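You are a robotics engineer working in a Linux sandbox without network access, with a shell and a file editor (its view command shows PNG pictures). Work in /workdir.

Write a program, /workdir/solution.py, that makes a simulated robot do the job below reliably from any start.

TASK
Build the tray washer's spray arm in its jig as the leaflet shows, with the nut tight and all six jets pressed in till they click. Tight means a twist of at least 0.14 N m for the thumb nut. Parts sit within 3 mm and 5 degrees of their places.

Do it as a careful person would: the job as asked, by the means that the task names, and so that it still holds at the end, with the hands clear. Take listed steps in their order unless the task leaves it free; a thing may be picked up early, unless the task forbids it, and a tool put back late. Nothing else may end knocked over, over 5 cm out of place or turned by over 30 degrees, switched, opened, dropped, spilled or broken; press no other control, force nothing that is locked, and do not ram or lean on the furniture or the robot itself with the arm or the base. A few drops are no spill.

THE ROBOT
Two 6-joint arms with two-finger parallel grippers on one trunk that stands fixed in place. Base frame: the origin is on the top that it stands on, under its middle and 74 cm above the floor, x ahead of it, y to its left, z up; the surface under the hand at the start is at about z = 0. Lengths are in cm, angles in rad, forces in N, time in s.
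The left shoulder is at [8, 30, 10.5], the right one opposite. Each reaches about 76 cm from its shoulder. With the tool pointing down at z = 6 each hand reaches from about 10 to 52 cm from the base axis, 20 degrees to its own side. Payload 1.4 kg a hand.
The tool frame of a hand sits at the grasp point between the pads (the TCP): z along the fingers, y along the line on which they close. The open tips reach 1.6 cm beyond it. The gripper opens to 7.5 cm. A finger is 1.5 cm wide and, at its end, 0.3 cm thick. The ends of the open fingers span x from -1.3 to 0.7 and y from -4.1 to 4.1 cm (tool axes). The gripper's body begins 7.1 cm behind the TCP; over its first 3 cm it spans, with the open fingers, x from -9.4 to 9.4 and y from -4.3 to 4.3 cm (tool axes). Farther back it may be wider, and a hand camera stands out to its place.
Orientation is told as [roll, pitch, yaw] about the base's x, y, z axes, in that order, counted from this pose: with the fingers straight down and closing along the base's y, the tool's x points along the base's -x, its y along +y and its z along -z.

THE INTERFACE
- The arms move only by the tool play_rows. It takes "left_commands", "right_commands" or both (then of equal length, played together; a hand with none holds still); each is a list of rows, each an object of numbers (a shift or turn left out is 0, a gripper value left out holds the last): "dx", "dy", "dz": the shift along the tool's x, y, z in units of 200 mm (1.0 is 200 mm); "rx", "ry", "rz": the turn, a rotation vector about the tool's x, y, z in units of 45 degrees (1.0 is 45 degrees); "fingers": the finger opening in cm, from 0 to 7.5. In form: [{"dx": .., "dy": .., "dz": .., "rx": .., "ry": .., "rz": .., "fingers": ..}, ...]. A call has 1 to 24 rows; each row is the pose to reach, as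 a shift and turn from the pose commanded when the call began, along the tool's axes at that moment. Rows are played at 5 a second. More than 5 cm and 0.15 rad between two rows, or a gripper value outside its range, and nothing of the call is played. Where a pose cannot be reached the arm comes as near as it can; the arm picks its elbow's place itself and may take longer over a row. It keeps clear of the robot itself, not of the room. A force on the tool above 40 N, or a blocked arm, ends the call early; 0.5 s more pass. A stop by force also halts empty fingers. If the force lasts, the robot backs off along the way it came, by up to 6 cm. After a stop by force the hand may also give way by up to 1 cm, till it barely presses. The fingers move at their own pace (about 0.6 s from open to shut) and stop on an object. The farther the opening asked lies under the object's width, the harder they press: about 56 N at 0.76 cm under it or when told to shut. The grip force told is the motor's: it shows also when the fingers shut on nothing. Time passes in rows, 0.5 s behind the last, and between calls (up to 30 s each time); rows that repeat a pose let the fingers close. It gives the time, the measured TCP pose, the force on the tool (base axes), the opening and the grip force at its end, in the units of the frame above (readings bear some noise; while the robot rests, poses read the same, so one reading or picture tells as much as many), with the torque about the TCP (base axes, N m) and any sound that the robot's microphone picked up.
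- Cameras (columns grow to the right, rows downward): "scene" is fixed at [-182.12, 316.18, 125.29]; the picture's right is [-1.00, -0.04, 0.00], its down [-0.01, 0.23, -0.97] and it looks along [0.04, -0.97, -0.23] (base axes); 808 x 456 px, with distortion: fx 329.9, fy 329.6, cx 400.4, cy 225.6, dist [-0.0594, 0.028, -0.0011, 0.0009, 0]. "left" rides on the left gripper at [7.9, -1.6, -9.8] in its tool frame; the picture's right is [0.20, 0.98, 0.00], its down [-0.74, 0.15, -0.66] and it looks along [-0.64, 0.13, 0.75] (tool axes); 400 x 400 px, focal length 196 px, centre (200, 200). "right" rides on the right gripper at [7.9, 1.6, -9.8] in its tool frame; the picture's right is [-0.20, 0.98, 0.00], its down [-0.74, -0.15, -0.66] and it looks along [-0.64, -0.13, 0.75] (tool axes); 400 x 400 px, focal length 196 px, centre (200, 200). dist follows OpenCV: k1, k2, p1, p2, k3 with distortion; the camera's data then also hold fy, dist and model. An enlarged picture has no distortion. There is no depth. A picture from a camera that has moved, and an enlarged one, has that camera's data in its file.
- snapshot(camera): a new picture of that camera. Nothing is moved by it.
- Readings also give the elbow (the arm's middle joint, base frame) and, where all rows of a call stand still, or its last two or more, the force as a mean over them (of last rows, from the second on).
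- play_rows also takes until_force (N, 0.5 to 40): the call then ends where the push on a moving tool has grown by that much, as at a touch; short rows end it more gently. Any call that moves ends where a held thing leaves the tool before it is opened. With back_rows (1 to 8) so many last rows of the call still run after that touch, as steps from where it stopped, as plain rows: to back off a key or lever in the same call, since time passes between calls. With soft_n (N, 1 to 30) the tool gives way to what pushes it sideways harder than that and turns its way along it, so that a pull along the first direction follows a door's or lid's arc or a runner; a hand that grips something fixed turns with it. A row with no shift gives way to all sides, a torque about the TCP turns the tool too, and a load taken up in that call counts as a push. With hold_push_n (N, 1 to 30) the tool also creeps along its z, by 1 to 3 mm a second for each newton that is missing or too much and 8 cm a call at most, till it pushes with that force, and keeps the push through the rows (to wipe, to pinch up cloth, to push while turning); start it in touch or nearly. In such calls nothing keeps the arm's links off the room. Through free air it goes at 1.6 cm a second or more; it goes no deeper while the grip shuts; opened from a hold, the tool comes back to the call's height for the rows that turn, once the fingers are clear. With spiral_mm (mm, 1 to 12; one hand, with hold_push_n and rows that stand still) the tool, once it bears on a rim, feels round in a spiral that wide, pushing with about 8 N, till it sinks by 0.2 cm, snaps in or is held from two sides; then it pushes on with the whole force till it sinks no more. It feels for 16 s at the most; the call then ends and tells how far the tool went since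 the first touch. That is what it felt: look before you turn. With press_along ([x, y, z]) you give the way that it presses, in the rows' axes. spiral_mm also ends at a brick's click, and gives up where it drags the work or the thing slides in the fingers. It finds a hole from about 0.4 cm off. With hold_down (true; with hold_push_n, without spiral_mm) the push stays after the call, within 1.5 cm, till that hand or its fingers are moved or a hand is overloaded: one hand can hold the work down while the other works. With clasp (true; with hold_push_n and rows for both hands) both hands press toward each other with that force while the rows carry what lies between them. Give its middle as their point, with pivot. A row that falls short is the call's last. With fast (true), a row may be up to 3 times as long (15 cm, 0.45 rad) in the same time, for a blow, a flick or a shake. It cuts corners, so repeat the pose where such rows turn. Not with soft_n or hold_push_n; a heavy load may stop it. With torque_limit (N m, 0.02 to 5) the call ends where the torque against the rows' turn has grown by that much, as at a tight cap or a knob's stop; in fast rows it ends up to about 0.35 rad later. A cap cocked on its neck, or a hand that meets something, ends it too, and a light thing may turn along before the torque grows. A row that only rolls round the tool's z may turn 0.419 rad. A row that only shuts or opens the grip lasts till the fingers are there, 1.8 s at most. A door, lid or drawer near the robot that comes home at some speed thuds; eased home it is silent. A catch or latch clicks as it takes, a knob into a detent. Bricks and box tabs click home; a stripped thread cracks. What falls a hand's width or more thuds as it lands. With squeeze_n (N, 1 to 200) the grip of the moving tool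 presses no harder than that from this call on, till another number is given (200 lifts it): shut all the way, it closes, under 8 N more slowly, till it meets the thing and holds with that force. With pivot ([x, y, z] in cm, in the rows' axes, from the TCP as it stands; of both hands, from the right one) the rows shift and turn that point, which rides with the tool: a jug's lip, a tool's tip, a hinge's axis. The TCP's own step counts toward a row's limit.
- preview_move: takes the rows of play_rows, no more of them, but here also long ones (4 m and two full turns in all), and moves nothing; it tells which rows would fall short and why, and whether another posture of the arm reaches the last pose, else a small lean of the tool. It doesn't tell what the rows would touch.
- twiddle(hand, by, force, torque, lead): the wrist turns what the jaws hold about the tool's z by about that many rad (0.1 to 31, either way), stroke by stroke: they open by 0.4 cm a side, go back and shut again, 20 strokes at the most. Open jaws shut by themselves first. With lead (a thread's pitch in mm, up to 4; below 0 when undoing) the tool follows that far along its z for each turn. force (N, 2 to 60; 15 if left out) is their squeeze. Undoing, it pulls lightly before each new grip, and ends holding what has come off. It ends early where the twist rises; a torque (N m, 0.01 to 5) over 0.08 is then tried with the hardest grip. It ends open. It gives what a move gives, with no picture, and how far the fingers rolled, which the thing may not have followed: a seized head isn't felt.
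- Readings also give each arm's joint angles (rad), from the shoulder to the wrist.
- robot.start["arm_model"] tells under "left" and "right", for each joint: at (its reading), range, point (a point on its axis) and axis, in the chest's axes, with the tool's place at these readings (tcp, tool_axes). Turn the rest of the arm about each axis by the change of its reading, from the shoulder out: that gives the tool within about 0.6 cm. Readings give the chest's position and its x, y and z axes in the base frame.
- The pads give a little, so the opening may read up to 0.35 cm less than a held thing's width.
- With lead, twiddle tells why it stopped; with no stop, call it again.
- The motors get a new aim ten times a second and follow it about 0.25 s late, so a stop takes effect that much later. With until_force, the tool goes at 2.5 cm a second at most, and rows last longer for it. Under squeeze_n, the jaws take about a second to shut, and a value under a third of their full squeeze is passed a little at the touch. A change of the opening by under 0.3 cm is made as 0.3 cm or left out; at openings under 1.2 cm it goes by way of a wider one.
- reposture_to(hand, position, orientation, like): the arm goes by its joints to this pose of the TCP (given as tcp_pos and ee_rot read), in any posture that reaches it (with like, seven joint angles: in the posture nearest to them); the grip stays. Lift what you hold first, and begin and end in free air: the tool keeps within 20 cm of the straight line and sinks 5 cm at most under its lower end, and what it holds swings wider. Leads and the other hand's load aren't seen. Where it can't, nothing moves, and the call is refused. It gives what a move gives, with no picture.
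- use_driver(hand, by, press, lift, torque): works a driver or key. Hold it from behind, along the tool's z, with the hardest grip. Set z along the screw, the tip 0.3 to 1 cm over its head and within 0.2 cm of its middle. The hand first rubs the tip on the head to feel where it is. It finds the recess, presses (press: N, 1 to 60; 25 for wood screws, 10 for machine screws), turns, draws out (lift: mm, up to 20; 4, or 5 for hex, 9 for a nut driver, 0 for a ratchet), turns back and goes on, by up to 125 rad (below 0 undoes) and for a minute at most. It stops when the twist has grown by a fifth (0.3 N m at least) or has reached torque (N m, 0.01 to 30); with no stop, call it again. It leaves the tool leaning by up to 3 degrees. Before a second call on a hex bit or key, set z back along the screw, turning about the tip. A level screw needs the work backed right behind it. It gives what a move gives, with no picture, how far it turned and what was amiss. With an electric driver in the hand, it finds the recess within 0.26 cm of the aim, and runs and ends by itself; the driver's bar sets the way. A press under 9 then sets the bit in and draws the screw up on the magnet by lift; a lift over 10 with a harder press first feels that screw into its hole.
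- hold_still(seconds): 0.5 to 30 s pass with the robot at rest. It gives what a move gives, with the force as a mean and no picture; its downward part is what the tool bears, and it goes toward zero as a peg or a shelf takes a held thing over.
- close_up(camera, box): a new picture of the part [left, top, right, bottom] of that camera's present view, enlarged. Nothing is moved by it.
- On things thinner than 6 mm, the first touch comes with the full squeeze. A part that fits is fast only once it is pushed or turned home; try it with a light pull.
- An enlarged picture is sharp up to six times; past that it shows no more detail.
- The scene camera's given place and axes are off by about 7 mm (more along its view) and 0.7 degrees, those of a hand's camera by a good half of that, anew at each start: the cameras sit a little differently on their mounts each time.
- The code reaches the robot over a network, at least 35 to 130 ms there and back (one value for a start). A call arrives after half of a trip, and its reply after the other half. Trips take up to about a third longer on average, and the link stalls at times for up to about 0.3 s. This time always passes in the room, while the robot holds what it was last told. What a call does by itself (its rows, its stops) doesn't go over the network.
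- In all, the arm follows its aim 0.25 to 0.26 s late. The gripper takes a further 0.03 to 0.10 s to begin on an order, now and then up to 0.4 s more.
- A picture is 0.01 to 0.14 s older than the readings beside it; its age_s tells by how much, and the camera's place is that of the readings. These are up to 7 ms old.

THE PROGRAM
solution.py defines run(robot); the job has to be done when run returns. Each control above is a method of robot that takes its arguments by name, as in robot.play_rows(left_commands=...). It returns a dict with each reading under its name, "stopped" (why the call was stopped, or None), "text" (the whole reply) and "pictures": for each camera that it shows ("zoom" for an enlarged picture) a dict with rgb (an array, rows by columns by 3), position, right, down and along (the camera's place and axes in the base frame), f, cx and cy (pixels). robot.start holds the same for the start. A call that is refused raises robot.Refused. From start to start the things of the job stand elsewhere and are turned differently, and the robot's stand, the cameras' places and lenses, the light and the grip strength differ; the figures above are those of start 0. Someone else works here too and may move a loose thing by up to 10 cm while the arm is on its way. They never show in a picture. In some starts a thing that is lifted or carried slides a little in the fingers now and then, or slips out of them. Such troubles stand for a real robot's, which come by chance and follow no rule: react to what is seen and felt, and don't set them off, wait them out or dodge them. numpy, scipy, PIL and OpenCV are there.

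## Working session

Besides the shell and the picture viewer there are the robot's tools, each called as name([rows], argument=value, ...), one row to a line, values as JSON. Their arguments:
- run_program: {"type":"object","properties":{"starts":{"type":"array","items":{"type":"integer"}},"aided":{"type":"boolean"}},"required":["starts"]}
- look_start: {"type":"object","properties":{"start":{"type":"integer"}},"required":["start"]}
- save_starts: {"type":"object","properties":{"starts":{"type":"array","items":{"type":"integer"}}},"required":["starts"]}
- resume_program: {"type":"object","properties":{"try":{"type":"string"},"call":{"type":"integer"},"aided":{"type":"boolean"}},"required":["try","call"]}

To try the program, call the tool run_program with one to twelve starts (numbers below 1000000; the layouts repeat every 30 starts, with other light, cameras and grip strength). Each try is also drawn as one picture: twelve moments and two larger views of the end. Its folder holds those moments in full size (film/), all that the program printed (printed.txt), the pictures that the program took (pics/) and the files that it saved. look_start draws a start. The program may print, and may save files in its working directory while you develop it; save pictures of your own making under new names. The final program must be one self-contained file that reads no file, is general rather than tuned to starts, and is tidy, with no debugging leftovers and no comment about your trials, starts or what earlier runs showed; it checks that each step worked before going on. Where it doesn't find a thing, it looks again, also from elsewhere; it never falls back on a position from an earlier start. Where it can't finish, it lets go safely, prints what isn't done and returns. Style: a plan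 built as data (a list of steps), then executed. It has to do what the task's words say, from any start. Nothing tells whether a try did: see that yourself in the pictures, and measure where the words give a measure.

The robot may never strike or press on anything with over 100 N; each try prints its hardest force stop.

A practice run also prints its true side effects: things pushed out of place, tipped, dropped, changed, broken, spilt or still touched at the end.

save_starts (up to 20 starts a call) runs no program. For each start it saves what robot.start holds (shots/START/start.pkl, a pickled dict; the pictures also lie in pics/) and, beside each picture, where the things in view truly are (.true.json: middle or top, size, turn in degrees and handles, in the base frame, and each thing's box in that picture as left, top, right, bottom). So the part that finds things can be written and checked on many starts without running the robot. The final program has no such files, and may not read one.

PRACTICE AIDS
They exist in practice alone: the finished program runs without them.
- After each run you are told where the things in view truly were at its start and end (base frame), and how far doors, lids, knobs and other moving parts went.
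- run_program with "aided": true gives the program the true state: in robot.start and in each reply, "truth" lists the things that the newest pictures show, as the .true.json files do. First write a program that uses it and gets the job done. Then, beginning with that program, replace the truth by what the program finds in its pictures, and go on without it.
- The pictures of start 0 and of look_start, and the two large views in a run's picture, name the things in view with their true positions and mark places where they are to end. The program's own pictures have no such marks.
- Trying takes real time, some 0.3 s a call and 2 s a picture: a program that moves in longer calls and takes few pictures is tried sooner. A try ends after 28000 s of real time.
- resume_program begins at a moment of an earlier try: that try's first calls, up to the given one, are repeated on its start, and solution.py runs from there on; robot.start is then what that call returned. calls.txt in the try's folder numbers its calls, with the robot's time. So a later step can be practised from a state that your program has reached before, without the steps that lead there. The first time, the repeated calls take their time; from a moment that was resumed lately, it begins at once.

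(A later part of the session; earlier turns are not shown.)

```bash
cd /workdir && cat src/f_planning.py src/g_moving.py
```

```text
# ------------------------------------------------------------------------------------------------
# Grasps, seats, and the choice among them
# ------------------------------------------------------------------------------------------------

DOWN = turn(Y * PI)
LIFT = 3.5                                      # the straight way down to a grasp and up from it

LEANS = (0, -0.2, 0.2, -0.4, 0.4, -0.6, 0.6, -0.75)     # above 0 the camera is lifted

# tool is the tool's pose in the thing's frame, laid its pose in the frame of a spot on the table
# when it lays the thing down there.  A square grasp turns the thing into line with the pads.
Grasp = collections.namedtuple("Grasp", "tool laid width cost square")


def tool_at(x, y, z, yaw, lean):
    """The pose of a tool with its pads at a point, or as low as its fingers' ends may go."""
    hand = DOWN @ turn(Y * lean) @ pose(-PAD)
    ends = carry(hand, [(FINGER[0, 1], 0, TIP), (FINGER[0, 2], 0, TIP)])
    return spot_at(x, y, yaw, max(z, 0.25 - ends[:, 2].min())) @ hand


def span(points, margin=0.0):
    """Of points in the tool's frame, those that the fingers meet on either side as they shut."""
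    back = TIP + margin - points[:, 2]
    points = points[(back > 0) & (points[:, 0] < FINGER[0, 1] + margin) & (
        points[:, 0] > np.interp(back, FINGER[:, 0], FINGER[:, 2]) - margin)]
    y = points[:, 1] if len(points) else np.zeros(0)
    return points[y < y.min(initial=9) + 0.06], points[y > y.max(initial=-9) - 0.06]


@functools.lru_cache(maxsize=None)
def grasps(kind):
    """The grasps with which a part that lies in its usual way can be fitted."""
    yaws, both, rest = np.arange(24) * PI / 12, (0, PI), RESTS[kind][0]
    if kind in ("axle", "ring", "nut"):
        z, width = {"axle": (3.4, 1.6), "ring": (0.6, 3.4), "nut": (1.1, 3.04)}[kind]
        ways = [(0, yaw, lean, 0) for yaw in yaws for lean in LEANS[:1 if kind == "nut" else 5]]
    elif kind == "tube":
        z, width = TUBE_SIDE / 2, TUBE_SIDE
        ways = [(x, yaw, lean, abs(x) / 3) for x in (0, -2.5, 2.5, -5, 5) for yaw in both
                for lean in LEANS[:5]]
    elif kind == "stopper":
        z, width = 0.94, 2.56
        ways = [(x, PI, lean, 0) for x, lean in ((-1.12, 0.4), (-1.06, 0.2), (-0.97, 0), (-1.25, -0.2))]
        ways += [(-1.5, PI, -0.38, 0.4), (-1.36, 0, -0.4, 0.2), (-1.19, 0, -0.5, 0), (-1.05, 0, -0.6, 0.2)]
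    else:
        z, width = JETS[kind]["radius"], 2 * JETS[kind]["radius"]
        ways = [(0.3, PI, lean, 2.2 + 4 * lean) for lean in (-0.55, -0.65, -0.73)]
    found = [(tool_at(x, 0, z, yaw, lean), cost + 1.5 * lean ** 2) for x, yaw, lean, cost in ways]
    return [Grasp(inv(rest) @ tool, tool, width, cost, True) for tool, cost in found]


@functools.lru_cache(maxsize=None)
def pinches(kind, number):
    """Grasps from all sides of a thing in one of its rests, which serve to lay it somewhere else.
    If it does not lie in its usual way, those are best that tip it over toward that."""
    shape, rest, found = SHAPES[kind], RESTS[kind][number], []
    points, middle = carry(rest, shape.points), carry(rest, shape.middle)
    offsets = np.linspace(-0.66, 0.66, 7) * min(shape.half.max(), 12)
    for yaw, offset, rise, lean in itertools.product(np.arange(24) * PI / 12, offsets, (0, 0.35), LEANS):
        x, y, _ = middle + offset * turn(Z * yaw)[:3, 0]
        tool = tool_at(x, y, middle[2] + rise, yaw, lean)
        local = carry(inv(tool), points)
        (near, far), wider = span(local, -0.1), span(local, 0.2)
        if min(len(near), len(far)) == 0:
            continue
        low, high = wider[0][:, 1].min(), wider[1][:, 1].max()
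        width, along = far[:, 1].max() - near[:, 1].min(), tool[:3, :3].T @ turn(Z * yaw)[:3, 0]
        apart = max((near @ along).min() - (far @ along).max(),
                    (far @ along).min() - (near @ along).max(), 0)
        slant = max(apart / max(width, 0.1), (high - low - width) / 0.6)
        if not 1.2 < width < 6 or slant > 0.55:
            continue
        tool = tool @ shift(y=(low + high) / 2)
        cost = 0.2 + 1.5 * lean ** 2 + 2 * rise + 4 * slant + 0.3 * abs(offset) + 0.1 * width
        laid, penalty = tool, 6 * bool(number)
        for end in (min(LEANS), max(LEANS)) if number else ():
            tipped = tool @ pose(PAD) @ turn(Y * (end - lean)) @ pose(-PAD)
            place = tipped @ inv(tool) @ rest
            if off_rest(kind, place) < off_rest(kind, rest) - 1.15:
                x, y, _ = carry(place, shape.middle)
                laid, penalty = shift(-x, -y, -carry(place, shape.corners)[:, 2].min()) @ tipped, 0
        found.append(Grasp(inv(rest) @ tool, laid, high - low, cost + penalty, False))
    return found


class Seat:
    """Where a part ends: its pose on a base, about the axis of a pivot, and how it gets there.

    The part may be turned about its z by any of the turns, and goes in along way, a direction in
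    its frame.  clear, mouth and stop are lengths before the end: there it is free of everything,
    there it has to be in line, and there a light push ends.  A firm fit goes on under a hard push."""

    def __init__(self, base, place, turns, way, clear, mouth=None, stop=0.0, pivot=None, firm=False):
        self.base, self.pivot, self.place, self.turns = base, pivot or base, place, turns
        self.way, self.clear, self.mouth, self.stop = way, clear, mouth or clear, stop
        self.firm, self.limit = firm, 0.12 if firm else stop + min((self.mouth - stop) / 2, 0.7)

    def pose(self, angle, before=0.0):
        frame = pose(self.pivot.pose[:3, 3], self.base.pose[:3, :3])
        return frame @ self.place @ turn(Z * angle) @ pose(-before * self.way)

    @property
    def direction(self):
        return self.pose(0)[:3, :3] @ self.way

    def way_left(self, thing):
        return (self.pose(0) - thing.pose)[:3, 3] @ self.direction

    @property
    def things(self):
        return list(dict.fromkeys([self.base, self.pivot]))


def seats_for(scene, kind):
    """The seats of a kind of part that are still free."""
    jig, axle, tube = (scene.one(name) for name in ("jig", "axle", "tube"))
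    any_turn = np.arange(48 if kind in JETS else 24) * PI / (24 if kind in JETS else 12)
    if kind == "axle":
        seats = [Seat(jig, shift(z=PLATE), np.arange(4) * PI / 2, -Z, 1.0)]
    elif kind == "ring":
        seats = [Seat(jig, shift(z=1.4), any_turn, -Z, 5.4, 3.9, pivot=axle)]
    elif kind == "tube":
        seats = [Seat(jig, shift(z=SEAT - PLATE), (0, PI), -Z, 4.2, 2.7, pivot=axle)]
    elif kind == "nut":
        seats = [Seat(jig, shift(z=5.3), any_turn, -Z, 1.5, stop=0.75, pivot=axle)]
    elif kind == "stopper":
        seats = [Seat(tube, turn(Z * end) @ shift(-TUBE_END, 0, TUBE_SIDE / 2), (0,), X, PLUG,
                      stop=PLUG - 0.5, firm=True) for end in (0, PI)]
    else:
        length = JETS[kind]["length"]
        seats = [Seat(tube, shift(x, 0, TUBE_SIDE), any_turn, -Z, length, stop=length - 0.7, firm=True)
                 for x in HOLES[kind]]
    taken = [thing.pose[:3, 3] for thing in scene.fitted(kind)]
    return [seat for seat in seats if all(norm(seat.pose(0)[:3, 3] - spot) > 2.5 for spot in taken)]


Move = collections.namedtuple("Move", "cost arm grasp spot")
NO_MOVE = Move(np.inf, None, None, None)


def cheapest(entries):
    return min(entries, key=lambda entry: entry[0])


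class Planner:
    """Chooses the hand and the grasp for a part, and where to lay it down if none leads home."""

    def __init__(self, scene):
        self.scene = scene

    def rate(self, arm, tools, gaps, retreat, but, quick=False, push=None, leeway=0.0, margin=0.7):
        """The cost of bringing the tool to each pose from that pose plus a retreat; inf if it fails.
        Less room than a margin costs; with leeway the fingers may even seem to graze things."""
        away = tools.copy()
        away[:, :3, 3] += retreat
        joints, joints_away = arm.joints_for(tools), arm.joints_for(away)
        room = np.minimum(arm.chain.room(joints), arm.chain.room(joints_away))
        if push is not None:
            room = np.minimum(room, arm.chain.room(joints + arm.chain.lead(joints, push)) + 0.1)
        costs = np.where(room > 0.04 - 0.2 * leeway, 3.5 * ramp(room, 0.3, 0) ** 2, np.inf)
        if quick:
            return costs
        gaps, least = np.broadcast_to(gaps, len(tools)), np.full(len(tools), np.inf)
        for postures, wider in ((joints, 0.7), (joints, 0), ((joints + joints_away) / 2, 0.7),
                                (joints_away, 0.7)):
            chosen = np.flatnonzero(np.isfinite(costs))
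            for some in np.split(chosen, range(200, len(chosen), 200)) if len(chosen) else ():
                table, things = self.scene.clearance(arm, postures[some], gaps[some] + wider, but=but)
                least[some] = np.minimum(least[some], things)
                costs[some[(table < -0.05) | (things < 0.03 - leeway)]] = np.inf
        chosen = np.isfinite(costs)
        sight = carry((tools + away)[chosen] / 2, np.linspace(arm.mount.value[:3, 3], PAD, 12)[:-2])
        costs[chosen] += 4 * ramp(self.scene.room(sight, np.zeros(10), but), 0.6, 0)
        return costs + 3 * ramp(least, margin, 0) ** 2 + 10 * ramp(least, 0, -1)

    @staticmethod
    def leeway(thing):
        return min(0.12 * thing.setbacks, 0.5)

    def at_spots(self, arm, thing, spots, chosen, quick):
        """The costs of taking or laying down a thing, for each of the spots and grasps."""
        tools = spots[:, None] @ np.array([grasp.laid for grasp in chosen])
        gaps = np.tile([grasp.width for grasp in chosen], len(spots))
        costs = self.rate(arm, tools.reshape(-1, 4, 4), gaps, LIFT * Z, [thing], quick)
        return costs.reshape(len(spots), -1)

    def at_seat(self, arm, thing, seat, holds, width, leeway=0.0):
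        """The costs of fitting a thing, for each of the seat's turns and each hold."""
        tools = np.array([seat.pose(angle) for angle in seat.turns])[:, None] @ holds
        costs = self.rate(arm, tools.reshape(-1, 4, 4), width, -seat.direction * (seat.clear + 0.6),
                          [thing], push=28 * seat.direction if seat.firm else None,
                          leeway=leeway + self.leeway(thing), margin=0.35)
        return costs.reshape(len(tools), -1)

    def free_spots(self, thing):
        """Spots on the table to lay a thing down, and a cost for how crowded each is."""
        points = GRID[::7, ::7][cv2.erode(self.scene.table.astype(np.uint8),
                                          np.ones((31, 31)))[::7, ::7] > 0].astype(float)
        points = points[(points[:, 0] > 12) & (points[:, 0] < 52)]
        spots = np.array([spot_at(x, y, k * PI / 6) for x, y, _ in points for k in range(12)])
        outline = carry(spots @ RESTS[thing.kind][0],
                        thing.shape.points[::1 + len(thing.shape.points) // 25])
        site = SITE.distance(carry(inv(self.scene.one("jig").pose), outline.reshape(-1, 3)))
        room = np.minimum(self.scene.room(outline, np.full(outline.shape[1], 2.0), [thing]) + 2,
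                          site.reshape(len(spots), -1).min(1))
        return spots[room > 2], 1.5 * ramp(room[room > 2], 5, 2)

    def homeward(self, thing, seats):
        """The (cost, arm, grasp) of each way to fit a thing; without seats, a guess."""
        table, found = grasps(thing.kind), []
        holds = np.array([grasp.tool for grasp in table])
        for arm in self.scene.arms:
            costs = [self.at_seat(arm, thing, seat, holds, table[0].width).min(0) for seat in seats]
            costs = np.min(costs, axis=0) if seats else np.zeros(len(table))
            found += [(cost + grasp.cost, arm, grasp) for cost, grasp in zip(costs, table)]
        return found

    def first_seats(self, thing, seats):
        """Those of some seats whose filling bars the way to the others least."""
        def cost(seat):
            return min(cheapest(self.homeward(thing, [seat]))[0], 9)

        costs, tolls = {seat: cost(seat) for seat in seats}, {}
        for seat in seats:
            self.scene.things.append(Thing(Belief(), thing.kind, seat.pose(0), 0.0))
            tolls[seat] = sum(cost(other) - costs[other] for other in seats if other is not seat)
            self.scene.things.pop()
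        say("# seats", np.array(list(costs.values())), np.array(list(tolls.values())))
        return [seat for seat in seats if tolls[seat] < min(tolls.values()) + 0.7]

    def takes(self, thing, ways):
        """Adds to the (cost, arm, grasp) of some ways the cost of taking a thing where it lies."""
        found = []
        for arm in self.scene.arms:
            own = [way for way in ways if way[1] is arm and np.isfinite(way[0])]
            if own:
                holds = np.array([way[2].tool for way in own])
                costs = self.rate(arm, thing.pose @ holds, [way[2].width for way in own], LIFT * Z,
                                  [thing], leeway=self.leeway(thing))
                for hold in (hold for other, hold in thing.tried if other is arm):
                    costs += 2 * np.exp(-norm((holds - hold)[:, :3, :3], axis=(1, 2)) ** 2 / 0.3)
                found += [(way[0] + cost, *way[1:]) for way, cost in zip(own, costs)]
        return found

    def plan(self, thing, seats=()):
        """The best Move toward one of the seats; without seats, toward a free spot."""
        onward, direct = self.homeward(thing, seats), NO_MOVE
        if seats and thing.rest == 0:
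            direct = cheapest([NO_MOVE] + [Move(*way, None) for way in self.takes(thing, onward)])
        say("# plan", thing.kind, thing.rest, thing.middle, "home", cheapest(onward)[0], "direct",
            direct.cost)
        if direct.cost < 3 or np.isinf(cheapest(onward)[0]):
            return direct
        ways = [(grasp.cost, arm, grasp) for arm in self.scene.arms
                for grasp in pinches(thing.kind, thing.rest)]
        return cheapest([self.detour(thing, self.takes(thing, ways), onward), direct])

    def detour(self, thing, ways, onward):
        """The best Move to a spot on the table, given the (cost, arm, grasp) of each way to hold a
        thing now, and of each way to fit it."""
        spots, crowding = self.free_spots(thing)

        def legs(options, some, quick):
            rows = [(np.full(len(some), np.inf), None, None)]
            for arm in self.scene.arms:
                chosen = sorted((way for way in options if way[1] is arm and np.isfinite(way[0])),
                                key=lambda way: way[0])[:16]
                if chosen:
                    there = self.at_spots(arm, thing, spots[some], [way[2] for way in chosen], quick)
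                    rows += [(way[0] + there[:, k], *way[1:]) for k, way in enumerate(chosen)]
            costs = np.array([row[0] for row in rows])
            return costs.min(0), [rows[k][1:] for k in costs.argmin(0)]

        def totals(some, quick):
            (first, how), (second, _) = legs(ways, some, quick), legs(onward, some, quick)
            nearer = 20 + 0.2 * norm(spots[some, :2, 3] - (25, 0), axis=1)
            way = 0.01 * norm(spots[some, :3, 3] - thing.middle, axis=1)
            return first + np.minimum(second, nearer) + crowding[some] + way + 2, how

        rough, best = totals(np.arange(len(spots)), True)[0], NO_MOVE
        order = np.argsort(rough)[:min(240, np.isfinite(rough).sum())]
        for some in np.split(order, range(24, len(order), 24)) if len(order) else ():
            if rough[some[0]] > best.cost - 0.5:
                break
            costs, how = totals(some, False)
            k = costs.argmin()
            best = cheapest([best, Move(costs[k], *how[k], spots[some[k]])])
        say("# detour", best.cost, best.arm and (best.arm.name, best.spot[:2, 3], best.grasp.cost,
                                                 best.grasp.width))
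        return best

    def stroke(self, nut, hold):
        """The arm that turns the nut best, and the turns of its stroke."""
        turns, found = -0.11 * np.arange(115), []
        tools = np.array([nut.seat.pose(angle) for angle in turns]) @ hold
        for arm in self.scene.arms:
            costs = self.rate(arm, tools, 4.0, Z, [nut, *self.scene.every("tube")],
                              leeway=0.25 + self.leeway(nut))
            free = np.isfinite(costs)
            for run in np.split(np.arange(len(turns)), np.flatnonzero(np.diff(free)) + 1):
                found.append((np.sum(costs[run] / 5 - 1), arm, turns[run[1:-2]]))
        return cheapest(found)[1:]

    def opening(self, arm, thing, grasp):
        """The opening of the fingers that leaves the most room to a thing and its neighbours."""
        spare = np.arange(0.4, 2.1, 0.2)
        joints = np.tile(arm.joints_for(thing.pose @ grasp.tool), (len(spare), 1))
        room = self.scene.clearance(arm, joints, grasp.width + spare, but=[thing])[1]
        return min(grasp.width + spare[np.minimum(room + 0.1, spare / 2).argmax()], 7.5)

    def best_seat(self, arm, thing, seats):
        """The (cost, seat, turn) at which a held thing is fitted best."""
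        found = []
        for seat in seats:
            costs = self.at_seat(arm, thing, seat, inv(thing.value)[None], arm.gap, 0.2)[:, 0]
            found.append((costs.min(), seat, seat.turns[costs.argmin()]))
        return cheapest(found)

    def viewpoint(self, thing, distances=(7, 10, 15, 20)):
        """The arm, and the pose of its tool, that give a good look at a thing."""
        leans = (0, 0.3, -0.3, 0.6, -0.6, 0.9, -0.9)
        options = list(itertools.product(np.arange(16) * PI / 8, leans, distances))
        tools = np.array([pose(thing.middle) @ turn(Z * yaw) @ DOWN @ turn(Y * lean)
                          @ shift(-1.5, 0, -distance) for yaw, lean, distance in options])
        found, outline = [], carry(thing.pose, thing.shape.points[::1 + len(thing.shape.points) // 40])
        for arm in self.scene.arms:
            joints = arm.joints_for(tools)
            usable = np.flatnonzero(arm.chain.room(joints) > 0.05)
            if not len(usable):
                continue
            room = np.min(self.scene.clearance(arm, joints[usable], 6.0), axis=0)
            for k in usable[room > 1.5]:
                eye = (tools[k] @ arm.mount.value)[:3, 3]
                hidden = sum(other.shape.hides(carry(inv(other.pose), outline),
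                                               carry(inv(other.pose), eye), -0.05).mean()
                             for other in self.scene.things if other is not thing
                             and norm(other.middle - thing.middle) < other.shape.radius + 8)
                steep = unit(eye - thing.middle)[2]
                found.append((0.15 * options[k][2] + 4 * abs(steep - 0.9) + 6 * hidden
                              + 0.2 * abs(joints[k] - arm.joints).max(), arm, tools[k]))
        return min(found, key=lambda entry: entry[0], default=(0, None, None))[1:]

    def route(self, arm, goal, gap, load):
        """Postures that lead from the present one to a goal with room all round; None if none do."""
        start, rng = arm.joints, np.random.default_rng(0)
        ends = np.min(self.scene.clearance(arm, np.array([start, goal]), gap, load), axis=0)

        def judge(vias):
            path = rows_along(arm.chain, [start, *vias, goal], 2.5)
            if arm.chain.room(np.array(vias)).min() < min(0.0, arm.chain.room(start)):
                return np.inf, vias
            room = np.min(self.scene.clearance(arm, path, gap, load), axis=0)
            steps = np.arange(len(path))
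            wanted = np.minimum(3, np.minimum(ends[0] + 0.8 * (steps + 1), ends[1] + 0.8 * steps[::-1]))
            lack = np.maximum(wanted - room, 0)
            return 0.1 * len(path) + np.sum(lack ** 2) + 100 * (room < 0.4 * wanted - 0.1).any(), vias

        raised = np.eye(6)[1]
        options = [[start - a * raised, goal - b * raised]
                   for a, b in ((0, 0), (0.2, 0), (0, 0.2), (0.2, 0.2), (0.45, 0.45))]
        best = judge(options[0])
        if best[0] > 0.1 * len(rows_along(arm.chain, [start, goal], 2.5)) + 0.2:
            tucked = [np.r_[q[0], -0.2, 1.8, 1.2, PI / 2, q[5]] for q in (start, goal)]
            options.append([options[3][0], *tucked, options[3][1]])
            best = cheapest(map(judge, options))
        for attempt in range(150):
            if best[0] < (8 if attempt < 30 else 100):
                break
            vias = best[1] if len(best[1]) > 2 else [best[1][0], sum(best[1]) / 2, best[1][1]]
            shaken = [q + rng.normal(0, 0.25, 6) * (rng.random() < 0.5) for q in vias]
            best = cheapest([best, judge(shaken)])
        say("# route", round(best[0], 1), attempt, len(best[1]), ends)
        return rows_along(arm.chain, [start, *best[1], goal], 3.5) if best[0] < 100 else None


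def rows_along(chain, postures, step):
    """Postures along a polygon, no more than a step and 0.13 rad of the tool apart."""
    rows = []
    for a, b in zip(postures, postures[1:]):
        tools = chain.forward(np.linspace(a, b, 9))
        shifts = norm(np.diff(tools[:, :3, 3], axis=0), axis=1)
        turns = norm(np.diff(tools[:, :3, :3], axis=0), axis=(1, 2)) / np.sqrt(2)
        count = int(np.ceil(8 * max(shifts.max() / step, turns.max() / 0.125) - 1e-6))
        rows += list(np.linspace(a, b, count + 1)[1:])
    return np.array(rows or [postures[-1]])


# ------------------------------------------------------------------------------------------------
# Moving and looking
# ------------------------------------------------------------------------------------------------

class Trouble(Exception):
    """An attempt has failed; the job may go on with another one."""


# Poses of the survey: reach, bearing (inward from the arm's foot), height, lean of the tool.
SURVEY = [(20, -0.3, 15, 0), (20, 0.3, 15, 0), (20, 0.85, 15, 0), (20, 1.35, 15, 0),
          (26, 1.1, 22, -0.4), (26, 0.55, 22, -0.4), (26, 0, 22, -0.4), (26, -0.55, 22, -0.4),
          (26, -1.1, 22, -0.4), (20, -1.4, 15, 0), (20, -0.85, 15, 0)]
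PARKED = SURVEY[-1]


class Body:
    """The robot with what it knows: moves the arms and takes pictures."""

    def __init__(self, robot):
        self.robot, self.scene = robot, Scene(robot.start)
        self.planner, self.arms = Planner(self.scene), self.scene.arms
        self.heard, self.surveys = "", 0

    def call(self, control, **arguments):
        reply = getattr(self.robot, control)(**arguments)
        if "left_tcp_pos" in reply:
            for arm in self.arms:
                arm.note(reply)
                arm.wander(arm.joints)
        self.heard += "".join(line for line in reply["text"].splitlines() if line.startswith("heard"))
        return reply

    def load(self, arm):
        return next((thing for thing in self.scene.things if thing.hand is arm), None)

    def play(self, arm, postures, gap=None, rest=1, start=None, **options):
        """Moves the motors' aim as from a posture, the present one if none is given, through some
        others; gives the reason if the arm was stopped."""
        start = arm.joints if start is None else start
        poses, origin = list(arm.chain.forward(np.array(postures))), arm.chain.forward(start)
        poses += poses[-1:] * rest
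        arm.aim = arm.aim + postures[-1] - start
        for first in range(0, len(poses), 22):
            steps = [six(inv(origin) @ T) / np.repeat([20, PI / 4], 3) for T in poses[first:first + 22]]
            rows = [dict(zip(("dx", "dy", "dz", "rx", "ry", "rz"), step.tolist())) for step in steps]
            if gap is not None:
                rows = [dict(row, fingers=float(np.clip(gap, 0, 7.5))) for row in rows]
            stopped = self.call("play_rows", **{arm.name + "_commands": rows}, **options)["stopped"]
            if stopped:
                arm.aim = arm.joints
                return stopped
            origin = poses[first:first + 22][-1]
        return None

    def bear(self, arm, aim):
        """Sets the motors' aim, which leads the arm while it pushes."""
        return self.play(arm, rows_along(arm.chain, [arm.aim, aim], 2.0), start=arm.aim)

    def ease(self, arm):
        """Takes the push off the tool."""
        for _ in range(3):
            if abs((arm.aim - arm.joints) * Chain.STIFFNESS).max() > 70:
                self.bear(arm, arm.joints)

    def set_fingers(self, arm, gap, **options):
        self.play(arm, [arm.joints], gap, rest=2, **options)

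    def step_to(self, arm, target, stride=1.5, **options):
        """One straight move of the tool toward a true pose."""
        here = arm.pose
        way = six(inv(here) @ target)
        count = int(max(norm(way[:3]) / stride, norm(way[3:]) / 0.1)) + 1
        postures = arm.joints_for(np.array([between(here, target, (k + 1) / count)
                                            for k in range(count)]))
        if arm.chain.room(postures).min() < -0.3:
            raise Trouble("a pose is out of reach")
        play, base = arm.play, arm.joints[0]
        for posture in postures:
            if abs(posture[0] - base - play) > 0.0006:
                play = -np.sign(posture[0] - base - play) * arm.PLAY
            base = posture[0] = posture[0] - play
        return self.play(arm, postures, **options)

    def glide(self, arm, target, within=0.1, rounds=5, **options):
        """Moves the tool straight to a true pose, and makes up for where it falls short."""
        for _ in range(rounds):
            miss = six(inv(arm.pose) @ target)
            if norm(miss[:3]) < within and norm(miss[3:]) < 0.005 + within / 10:
                break
            stopped = self.step_to(arm, target, **options)
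            if stopped:
                return stopped
        arm.aim = arm.joints
        return None

    def travel(self, arm, target, gap=None, within=0.4):
        """Takes the tool to a true pose round all that is in the way, the other arm parked."""
        self.park(next(other for other in self.arms if other is not arm))
        self.swing_to(arm, arm.joints_for(target), gap)
        if self.glide(arm, target, within, rounds=2):
            raise Trouble("the arm has met something")

    def swing_to(self, arm, goal, gap=None):
        path = self.planner.route(arm, goal, max(arm.gap, gap or 0), self.load(arm))
        if path is None:
            raise Trouble("there is no free way for the arm")
        if self.play(arm, path, gap):
            raise Trouble("the arm was stopped on its way")

    def survey_posture(self, arm, reach, bearing, height, lean):
        return arm.chain.inverse(shift(*arm.foot[:2, 3], height) @ turn(-Z * arm.side * bearing)
                                 @ shift(reach) @ DOWN @ turn(Y * lean))

    def park(self, arm):
        goal = self.survey_posture(arm, *PARKED)
        if abs(goal - arm.joints).max() > 0.2:
            self.swing_to(arm, goal)

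    def snap(self, arm):
        return Picture(arm, self.call("snapshot", camera=arm.name)["pictures"][arm.name])

    def zoom(self, arm, points, border=0.8):
        """An enlarged picture of some points in the base frame, with a border round them."""
        view = arm.view
        points = carry(inv(arm.pose @ arm.mount.value), points)
        pixels = view.project(points)
        low, high = pixels.min(0), pixels.max(0)
        size = np.clip(max(high - low) + 2 * border * view.f / max(points[:, 2].mean(), 5),
                       view.size / 5.5, view.size)
        corner = np.clip((low + high - size) / 2, 0, view.size - size)
        box = [int(value) for value in (*corner, *(corner.astype(int) + int(size)))]
        return Picture(arm, self.call("close_up", camera=arm.name, box=box)["pictures"]["zoom"])

    def calibrate_camera(self, arm):
        """Finds where a camera truly sits from its view of the fingers at two openings."""
        for gap in (3.0, 7.5):
            self.set_fingers(arm, gap)
            self.set_fingers(arm, gap)
            ends = carry(arm.pose, [(0, side * gap / 2, z) for side in (-1, 1) for z in (TIP, -4)])
            self.scene.measure_fingers(self.zoom(arm, ends, 1.2))

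    def first_survey(self):
        """Looks over the whole table with both hands, to learn the arms' errors and find the things."""
        scene, pictures = self.scene, []
        for arm in self.arms:
            for place in SURVEY:
                goal = self.survey_posture(arm, *place)
                self.play(arm, rows_along(arm.chain, [arm.joints, goal], 4), 7.5)
                if place is SURVEY[0]:
                    self.calibrate_camera(arm)
                pictures.append(self.snap(arm))
        pictures += [arm.view for arm in self.arms]
        calibrate_joints(scene.belief, self.arms, pictures)
        for arm, foot in zip(self.arms, scene.every("foot")):
            foot.value = shift(*arm.stand.value[:2, 3])
        scene.find_large(pictures)
        scene.find_small(pictures, scene.missing())

    def survey(self, enough):
        """Looks over the table again, each time from other places, till enough() has been found."""
        self.surveys += 1
        farther, aside = ((0, 0), (7, 0.25), (-3, -0.25))[self.surveys % 3]
        for arm in self.arms:
            self.park(next(other for other in self.arms if other is not arm))
            pictures = []
            for reach, bearing, height, lean in SURVEY:
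                goal = self.survey_posture(arm, reach + farther, bearing + aside, height, lean)
                if np.min(self.scene.clearance(arm, goal[None], 7.5)) > 1.5:
                    self.swing_to(arm, goal, 7.5)
                    pictures.append(self.snap(arm))
            self.scene.review(pictures)
            if enough():
                return
```

```bash
cd /workdir && cat src/i_job.py src/b_models.py; cat dev/ed.py
```

```text
# ------------------------------------------------------------------------------------------------
# The job
# ------------------------------------------------------------------------------------------------

class Fitter(Hands):
    """The steps of the job.  Each makes one attempt and tells whether the step is done."""

    def __init__(self, robot):
        super().__init__(robot)
        self.target, self.fumbles = None, 0

    def find_things(self):
        def known():
            return all(map(self.scene.one, PATTERNS)) and not self.scene.missing()

        if self.scene.table is None:
            self.first_survey()
        else:
            self.survey(known)
        return known() or (self.surveys > 0 and all(map(self.scene.one, ("jig", "tube"))))

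    def clear_jig(self):
        """Lays aside the parts that lie where the arm is to be built, or against other parts."""
        def on_site(thing):
            return (thing.kind not in ("axle", "tube")
                    and SITE.distance(carry(back, thing.corners)).min() < 0)

        def leans(thing):
            if not thing.inspected:
                return scene.neighbour(thing, 1.0)
            return thing.corners[:, 2].min() > 0.6 or thing.kind in JETS and scene.neighbour(thing, 0.2)

        scene = self.scene
        back = inv(scene.one("jig").pose)
        return not (self.free_hands()
                    or self.make_room([t for t in scene.loose() if on_site(t) or leans(t)]))

    def fit(self, kind):
        """Puts one part of a kind into its seat."""
        if self.free_hands(kind) or self.make_room():
            return False
        parts = [thing for thing in self.scene.every(kind) if thing.seat is None]
        if not parts:
            self.search(kind)
            return False
        thing = self.target = min(parts, key=lambda part: (
            not part.hand, part.setbacks, part is not self.target, not part.inspected))
        seats = self.planner.first_seats(thing, seats_for(self.scene, kind))
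        if not thing.hand and not thing.inspected:
            self.inspect(thing)
        if thing.kind != kind or not (thing.hand or self.take(thing, seats)):
            return False
        cost, seat, angle = self.planner.best_seat(thing.hand, thing, seats)
        if np.isinf(cost):
            self.fumbles = 2
            raise Trouble(f"the {kind} cannot be fitted as it is held")
        self.insert(thing.hand, thing, seat, angle)
        return True

    def tighten(self, kind):
        self.target = self.scene.one(kind)
        if not self.screw(self.target):
            raise Trouble(f"the {kind} jams above its seat")
        return True

    def rest(self):
        self.free_hands()
        for arm in self.arms:
            self.park(arm)
        return True

    def take(self, thing, seats):
        """Picks a thing up.  Tells whether it is held for one of the seats; else it has been laid
        where it can be taken better."""
        move = self.planner.plan(thing, seats)
        if move.arm is None:
            self.scene.blame_neighbour(thing, 3.0)
            raise Trouble(f"no hand can take the {thing.kind}")
        self.fumbles = 0
        self.pick(move.arm, thing, move.grasp)
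        if move.spot is not None:
            self.lay_down(move.arm, thing, move.spot)
        return move.spot is None

    def make_room(self, things=()):
        """Works on laying aside a part that is in the way of another, or else one of some things;
        tells whether there was any."""
        things = [thing for thing in self.scene.loose()
                  if (thing.in_the_way or thing in things) and thing.setbacks < 4]
        if things:
            thing = self.target = max(things, key=lambda t: (t.in_the_way, t.inspected, t.middle[2]))
            if thing.inspected:
                self.take(thing, ())
            else:
                self.inspect(thing)
        return bool(things)

    def free_hands(self, wanted=None):
        """Lays down what the hands hold, unless it is of the wanted kind and held well; tells
        whether there was anything."""
        held = [thing for thing in self.scene.things if thing.hand
                and not (thing.kind == wanted and thing.grasp.square and self.fumbles < 2)]
        for thing in held:
            seats = seats_for(self.scene, wanted) if thing.kind == wanted else ()
            move = self.planner.detour(thing, [(0, thing.hand, thing.grasp)],
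                                       self.planner.homeward(thing, seats))
            if move.arm is None:
                raise Trouble(f"there is no place for the {thing.kind}")
            self.lay_down(thing.hand, thing, move.spot)
        return bool(held)

    def search(self, kind):
        """Looks for a part: round the place where one was lost, among the things of its colour,
        and all over the table."""
        def found():
            return any(thing.kind == kind for thing in self.scene.loose())

        lost, self.target = self.target, None
        if lost and lost not in self.scene.things:
            arm, tool = self.planner.viewpoint(lost, (15, 19))
            if arm:
                self.travel(arm, tool, 7.5)
                self.scene.review([self.snap(arm)])
        for thing in self.scene.loose():
            if not (found() or thing.inspected) and COLOURS.get(thing.kind) == COLOURS.get(kind):
                self.inspect(thing)
        if not found():
            self.survey(found)

    def recover(self):
        """Takes the hands clear after a failed attempt, and notes what they have lost."""
        self.fumbles += 1
        if self.target:
            self.target.setbacks += 1
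        for arm in self.arms:
            thing = self.load(arm)
            if arm.way_out is not None and thing:
                self.ease(arm)
            if thing and arm.gap < EMPTY:
                thing.pass_to(None)
                thing.put(spot_at(*thing.middle[:2], 0) @ RESTS[thing.kind][0], ROUGHLY)
                self.scene.things.remove(thing)
                self.scene.fallen.add(thing.kind)
            elif not thing and arm.grip > 5:
                self.set_fingers(arm, arm.gap + 1.0, squeeze_n=FULL_GRIP)
            if arm.way_out is not None:
                way_out, arm.way_out = arm.way_out, None
                self.glide(arm, arm.pose_at(way_out), 0.5, rounds=3)


Step = collections.namedtuple("Step", "words action arguments attempts")

PLAN = [
    Step("find the jig and the parts", Fitter.find_things, (), 4),
    Step("clear the jig", Fitter.clear_jig, (), 40),
    Step("set the axle into the jig's pocket", Fitter.fit, ("axle",), 16),
    Step("put the bearing ring over the axle", Fitter.fit, ("ring",), 16),
    Step("lay the spray tube over the axle", Fitter.fit, ("tube",), 16),
    Step("put the thumb nut on", Fitter.fit, ("nut",), 16),
    Step("tighten the thumb nut", Fitter.tighten, ("nut",), 4),
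    *[Step("push an end stopper in", Fitter.fit, ("stopper",), 16)] * COUNTS["stopper"],
    *[Step("press a blue jet in", Fitter.fit, ("blue jet",), 16)] * COUNTS["blue jet"],
    *[Step("press a red jet in", Fitter.fit, ("red jet",), 16)] * COUNTS["red jet"],
    Step("take the hands clear", Fitter.rest, (), 3),
]


def carry_out(fitter, step):
    """Makes attempts at a step; gives None when it is done, else the last trouble."""
    trouble, shaken = "it took too many attempts", False
    for _ in range(step.attempts):
        try:
            if shaken:
                shaken = False
                fitter.recover()
            if step.action(fitter, *step.arguments):
                return None
        except (Trouble, fitter.robot.Refused, ArithmeticError, ValueError, cv2.error) as error:
            say("# TROUBLE", step.words, repr(error))
            trouble, shaken = str(error), True
    return trouble


def run(robot):
    execute(Fitter(robot), PLAN)


def execute(fitter, plan):
    for number, step in enumerate(plan):
        mark(number, step)
        trouble = carry_out(fitter, step)
        if trouble:
            print(f"Stopped, as {trouble}. Not done:", "; ".join(left.words for left in plan[number:]))
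            carry_out(fitter, Step("back off", lambda fitter: fitter.recover() or True, (), 2))
            carry_out(fitter, PLAN[-1])
            return
    print("The spray arm is built.")


# ------------------------------------------------------------------------------------------------
# The things of the job and the gripper
# ------------------------------------------------------------------------------------------------

LYING = turn(Y * PI / 2)            # takes a body about z to one about x
PLATE, SEAT, TUBE_SIDE, TUBE_END = 1.2, 3.8, 2.6, 18.0
HOLES = {"blue jet": (-10.5, -5.5, 5.5, 10.5), "red jet": (-16.2, 16.2)}
JETS = {"blue jet": dict(tip=0.3, stem=0.44, length=0.9, radius=0.955, body=1.3, cap=0.56),
        "red jet": dict(tip=0.435, stem=0.575, length=1.8, radius=1.1, body=1.3, cap=0.69)}
JET_HEIGHT = 1.8                    # from a jet's shoulder to its top
PLUG, HEAD = 3.3, 1.5               # lengths of a stopper's two parts
TIP = 1.35                          # the fingers' ends on the tool's z
PAD = np.array([-0.05, 0, TIP - 0.55])          # the point of the pads that a grasp aims with


def jet_shape(tip, stem, length, radius, body, cap):
    return Shape([lathe((tip, -length), (stem, 0.19 - length), (stem, 0), (radius, 0),
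                        (radius, body), (cap, JET_HEIGHT), corners=24)],
                 [(circle(0.21, z=JET_HEIGHT, corners=12), Z)], blunt=0.75)


def stopper_shape():
    sections = [(0.905, 1.27, -HEAD), (0.905, 1.27, 0), (0.94, 0.955, 0), (0.94, 0.955, PLUG - 0.3),
                (0.79, 0.78, PLUG)]
    body = stack(*[(-h, h, -w, w, z) for h, w, z in sections])
    return Shape([carry(LYING, body)], [(circle(0.66, x=1.88, z=0.94), Z)])


def tube_shape():
    half = TUBE_SIDE / 2
    holes = [(0, 0.85)] + [(x, JETS[k]["stem"] + 0.035) for k in HOLES for x in HOLES[k]]
    holes = [(circle(r, x=x, z=TUBE_SIDE, corners=24), 0.3) for x, r in holes]
    bore = block(1.98, 1.98, 0, 1)[0]
    rims = [(carry(shift(end * TUBE_END, 0, half) @ LYING, bore), end * X) for end in (-1, 1)]
    return Shape([block(2 * TUBE_END, TUBE_SIDE, 0, TUBE_SIDE)], rims, holes, step=0.25,
                 visible=lambda x, y, z: z > 0.2, shiny=True, glancing=(-0.06, 0.17))


def axle_shape(lowest):
    shaft = lathe((0.8, 1.34), (0.8, 5.0), (0.645, 5.3), (0.395, 5.3), (0.395, 6.62), (0.295, 6.8),
                  corners=24)
    return Shape([block(3.54, 3.54, 0, 1.34), shaft], visible=lambda x, y, z: z > lowest, shiny=True)


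def jig_shape():
    wall = stack((1.86, 2.45, -1.845, 1.845, PLATE), (1.86, 2.45, -1.845, 1.845, 1.81),
                 (2.11, 2.45, -1.845, 1.845, 2.19))
    seat = stack((12.8, 13.97, -1.37, 1.37, PLATE), (12.8, 13.97, -1.37, 1.37, SEAT - 0.02))
    ear = stack((12.8, 13.97, 1.37, 2.05, PLATE), (12.8, 13.97, 1.37, 2.05, 4.71),
                (12.8, 13.97, 1.775, 2.05, 5.31))
    end = [seat, ear, ear * [1, -1, 1], block(2.28, 2.35, 0, 0.42, x=15.95)]
    bodies = [block(29.61, 7.87, 0, PLATE)] + [carry(turn(Z * k * PI / 2), wall) for k in range(4)]
    bodies += [carry(turn(Z * k * PI), body) for k in range(2) for body in end]
    return Shape(bodies, step=0.25, visible=lambda x, y, z: z > 0.2)


# Sections of a finger: way back from its end, x of both edges, y of the pad at both, thickness.
FINGER = np.array([(0.0, 0.7, -0.52, 0, 0, 0.285), (2.725, 0.71, -2.83, 0.04, 0.07, 0.77),
                   (5.1, 0.75, -4.97, 0.1, 0.235, 1.73), (7.04, 0.88, -9.3, 0.35, 0.67, 2.4),
                   (8.05, 0.88, -9.3, 0.35, 0.67, 2.4)])


@functools.lru_cache(maxsize=64)
def gripper_shape(gap):
    """Both fingers at an opening."""
    finger = np.array([[(far, pad_far, -back), (near, pad, -back), (near, outer, -back),
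                        (far, outer, -back)] for back, near, far, pad, pad_far, outer in FINGER])
    finger += [0, gap / 2, TIP]
    return Shape([finger, finger * [1, -1, 1]], step=0.25, visible=lambda x, y, z: z > -6.3)


def gripper_points(camera):
    """Points on the shut gripper, the way each moves as it opens, and the spare room it needs."""
    finger = []
    for back in (0, 0.35, 0.8, 1.3, 2, 2.7, 3.5, 4.3, 5.1, 6, 7):
        near, far, pad, _, outer = (np.interp(back, FINGER[:, 0], column) for column in FINGER.T[1:])
        finger += [(x, y, TIP - back) for x in np.linspace(far, near, 3 + int(back))
                   for y in (pad, outer)]
    finger = np.array(finger)
    palm = [(x, y, z) for x in np.linspace(-9.4, 1.3, 7) for y in np.linspace(-5.6, 5.6, 7)
            for z in (-6.6, -10.0) if z > -7 or abs(y) > 5 or abs(x + 4.05) > 5]
    lens = carry(camera, list(itertools.product((-1.4, 0, 1.4), (-1.4, 0, 1.4), (-2.2, 0.3))))
    rest = np.vstack([palm, circle(4, -4.4, 0, -13, 12), lens])
    points = np.vstack([finger, finger * [1, -1, 1], rest])
    opening = np.repeat([Y / 2, -Y / 2, 0 * Y], [len(finger), len(finger), len(rest)], axis=0)
    return points, opening, 0.03 * (TIP - points[:, 2])


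PALM = Shape([stack((-9.4, 1.3, -5.6, 5.6, -11.0), (-9.4, 1.3, -5.6, 5.6, -6.6))], step=1.0)
SITE = Shape([block(43, 8.6, -1, 9)], step=4.0)     # the room that the work in the jig takes

SHAPES = {
    "jig": jig_shape(),
    "tube": tube_shape(),
    "axle": axle_shape(0.2),
    "ring": Shape([lathe((1.64, 0), (1.7, 0.06), (1.7, 1.14), (1.64, 1.2))],
                  [(circle(0.85, z=1.2), Z)]),
    "nut": Shape([lathe((0.87, 0), (0.87, 0.53), (1.52, 0.53), (1.52, 1.52), (1.45, 1.6))],
                 [(circle(0.437, z=1.6, corners=16), Z)]),
    "stopper": stopper_shape(),
    "holder": Shape([block(15.2, 10, 0, 2.4)], step=0.4),
    "leaflet": Shape([stack((-9.65, 9.65, -21, 21, 0), (5.3, 5.9, -21, 21, 26.5))], step=1.0,
                     visible=lambda x, y, z: x < -9.5 + 0.565 * z),
    "pole": Shape([lathe((5.8, 0), (5.8, 4.5), corners=16), lathe((4.5, 4.5), (4.5, 45), corners=8)],
                  step=1.0),
    "foot": Shape([block(7.6, 20.4, 0, 2.1), lathe((4.6, 2.1), (4.6, 15), corners=8)], step=1.0),
    **{kind: jet_shape(**size) for kind, size in JETS.items()},
}
FITTED = {"axle": axle_shape(1.4)}  # shapes of which less shows once they are in their seat
COLOURS = {"axle": "yellow", "stopper": "yellow", "blue jet": "blue", "red jet": "red",
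           "ring": "white", "nut": "black"}
COUNTS = {"axle": 1, "ring": 1, "nut": 1, "stopper": 2, "blue jet": 4, "red jet": 2}
ROUND = ("ring", "nut", *JETS)      # the same at any turn about their z


def toppled(kind, rotation):
    """The pose of a thing that lies on the table, turned so, with its middle over the origin."""
    x, y, _ = carry(rotation, SHAPES[kind].middle)
    return shift(-x, -y, -carry(rotation, SHAPES[kind].corners)[:, 2].min()) @ rotation


# The ways in which a thing can lie: first the usual one, then those that a fall may leave it in.
RESTS = {kind: [np.eye(4)] for kind in SHAPES}
RESTS["stopper"] = [shift(z=0.94)]
RESTS.update({kind: [shift(-0.6, 0, size["radius"]) @ LYING] for kind, size in JETS.items()})
for _kind, _turns in {
        "axle": [turn(Y * 1.83)], "ring": [LYING], "nut": [LYING, turn(Y * PI)],
        "stopper": [turn(Y * 0.1) @ turn(X * PI / 2), turn(Y * 0.1) @ turn(-X * PI / 2),
                    turn(X * PI), inv(LYING)],
        **{kind: [turn(Y * PI)] for kind in JETS}}.items():
    RESTS[_kind] += [toppled(_kind, rotation) for rotation in _turns]


def spot_at(x, y, yaw, z=0.0):
    return shift(x, y, z) @ turn(Z * yaw)


def off_rest(kind, place):
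    """The least turn that makes a thing lie in its usual way."""
    up, usual = place[2, :3], RESTS[kind][0][2, :3]
    if kind in ROUND:
        return abs(np.arccos(np.clip(up[2], -1, 1)) - np.arccos(usual[2]))
    return np.arccos(np.clip(up @ usual, -1, 1))
def sub(f,a,b):
    s=open('/workdir/src/'+f).read(); assert s.count(a)==1,(f,s.count(a),a); open('/workdir/src/'+f,'w').write(s.replace(a,b))
def cut(f,a,z,b):
    """replace from marker a up to (not including) marker z"""
    s=open('/workdir/src/'+f).read(); assert s.count(a)==1,(f,s.count(a),a); i=s.index(a); j=s.index(z,i+1) if z else len(s)
    open('/workdir/src/'+f,'w').write(s[:i]+b+s[j:])
```

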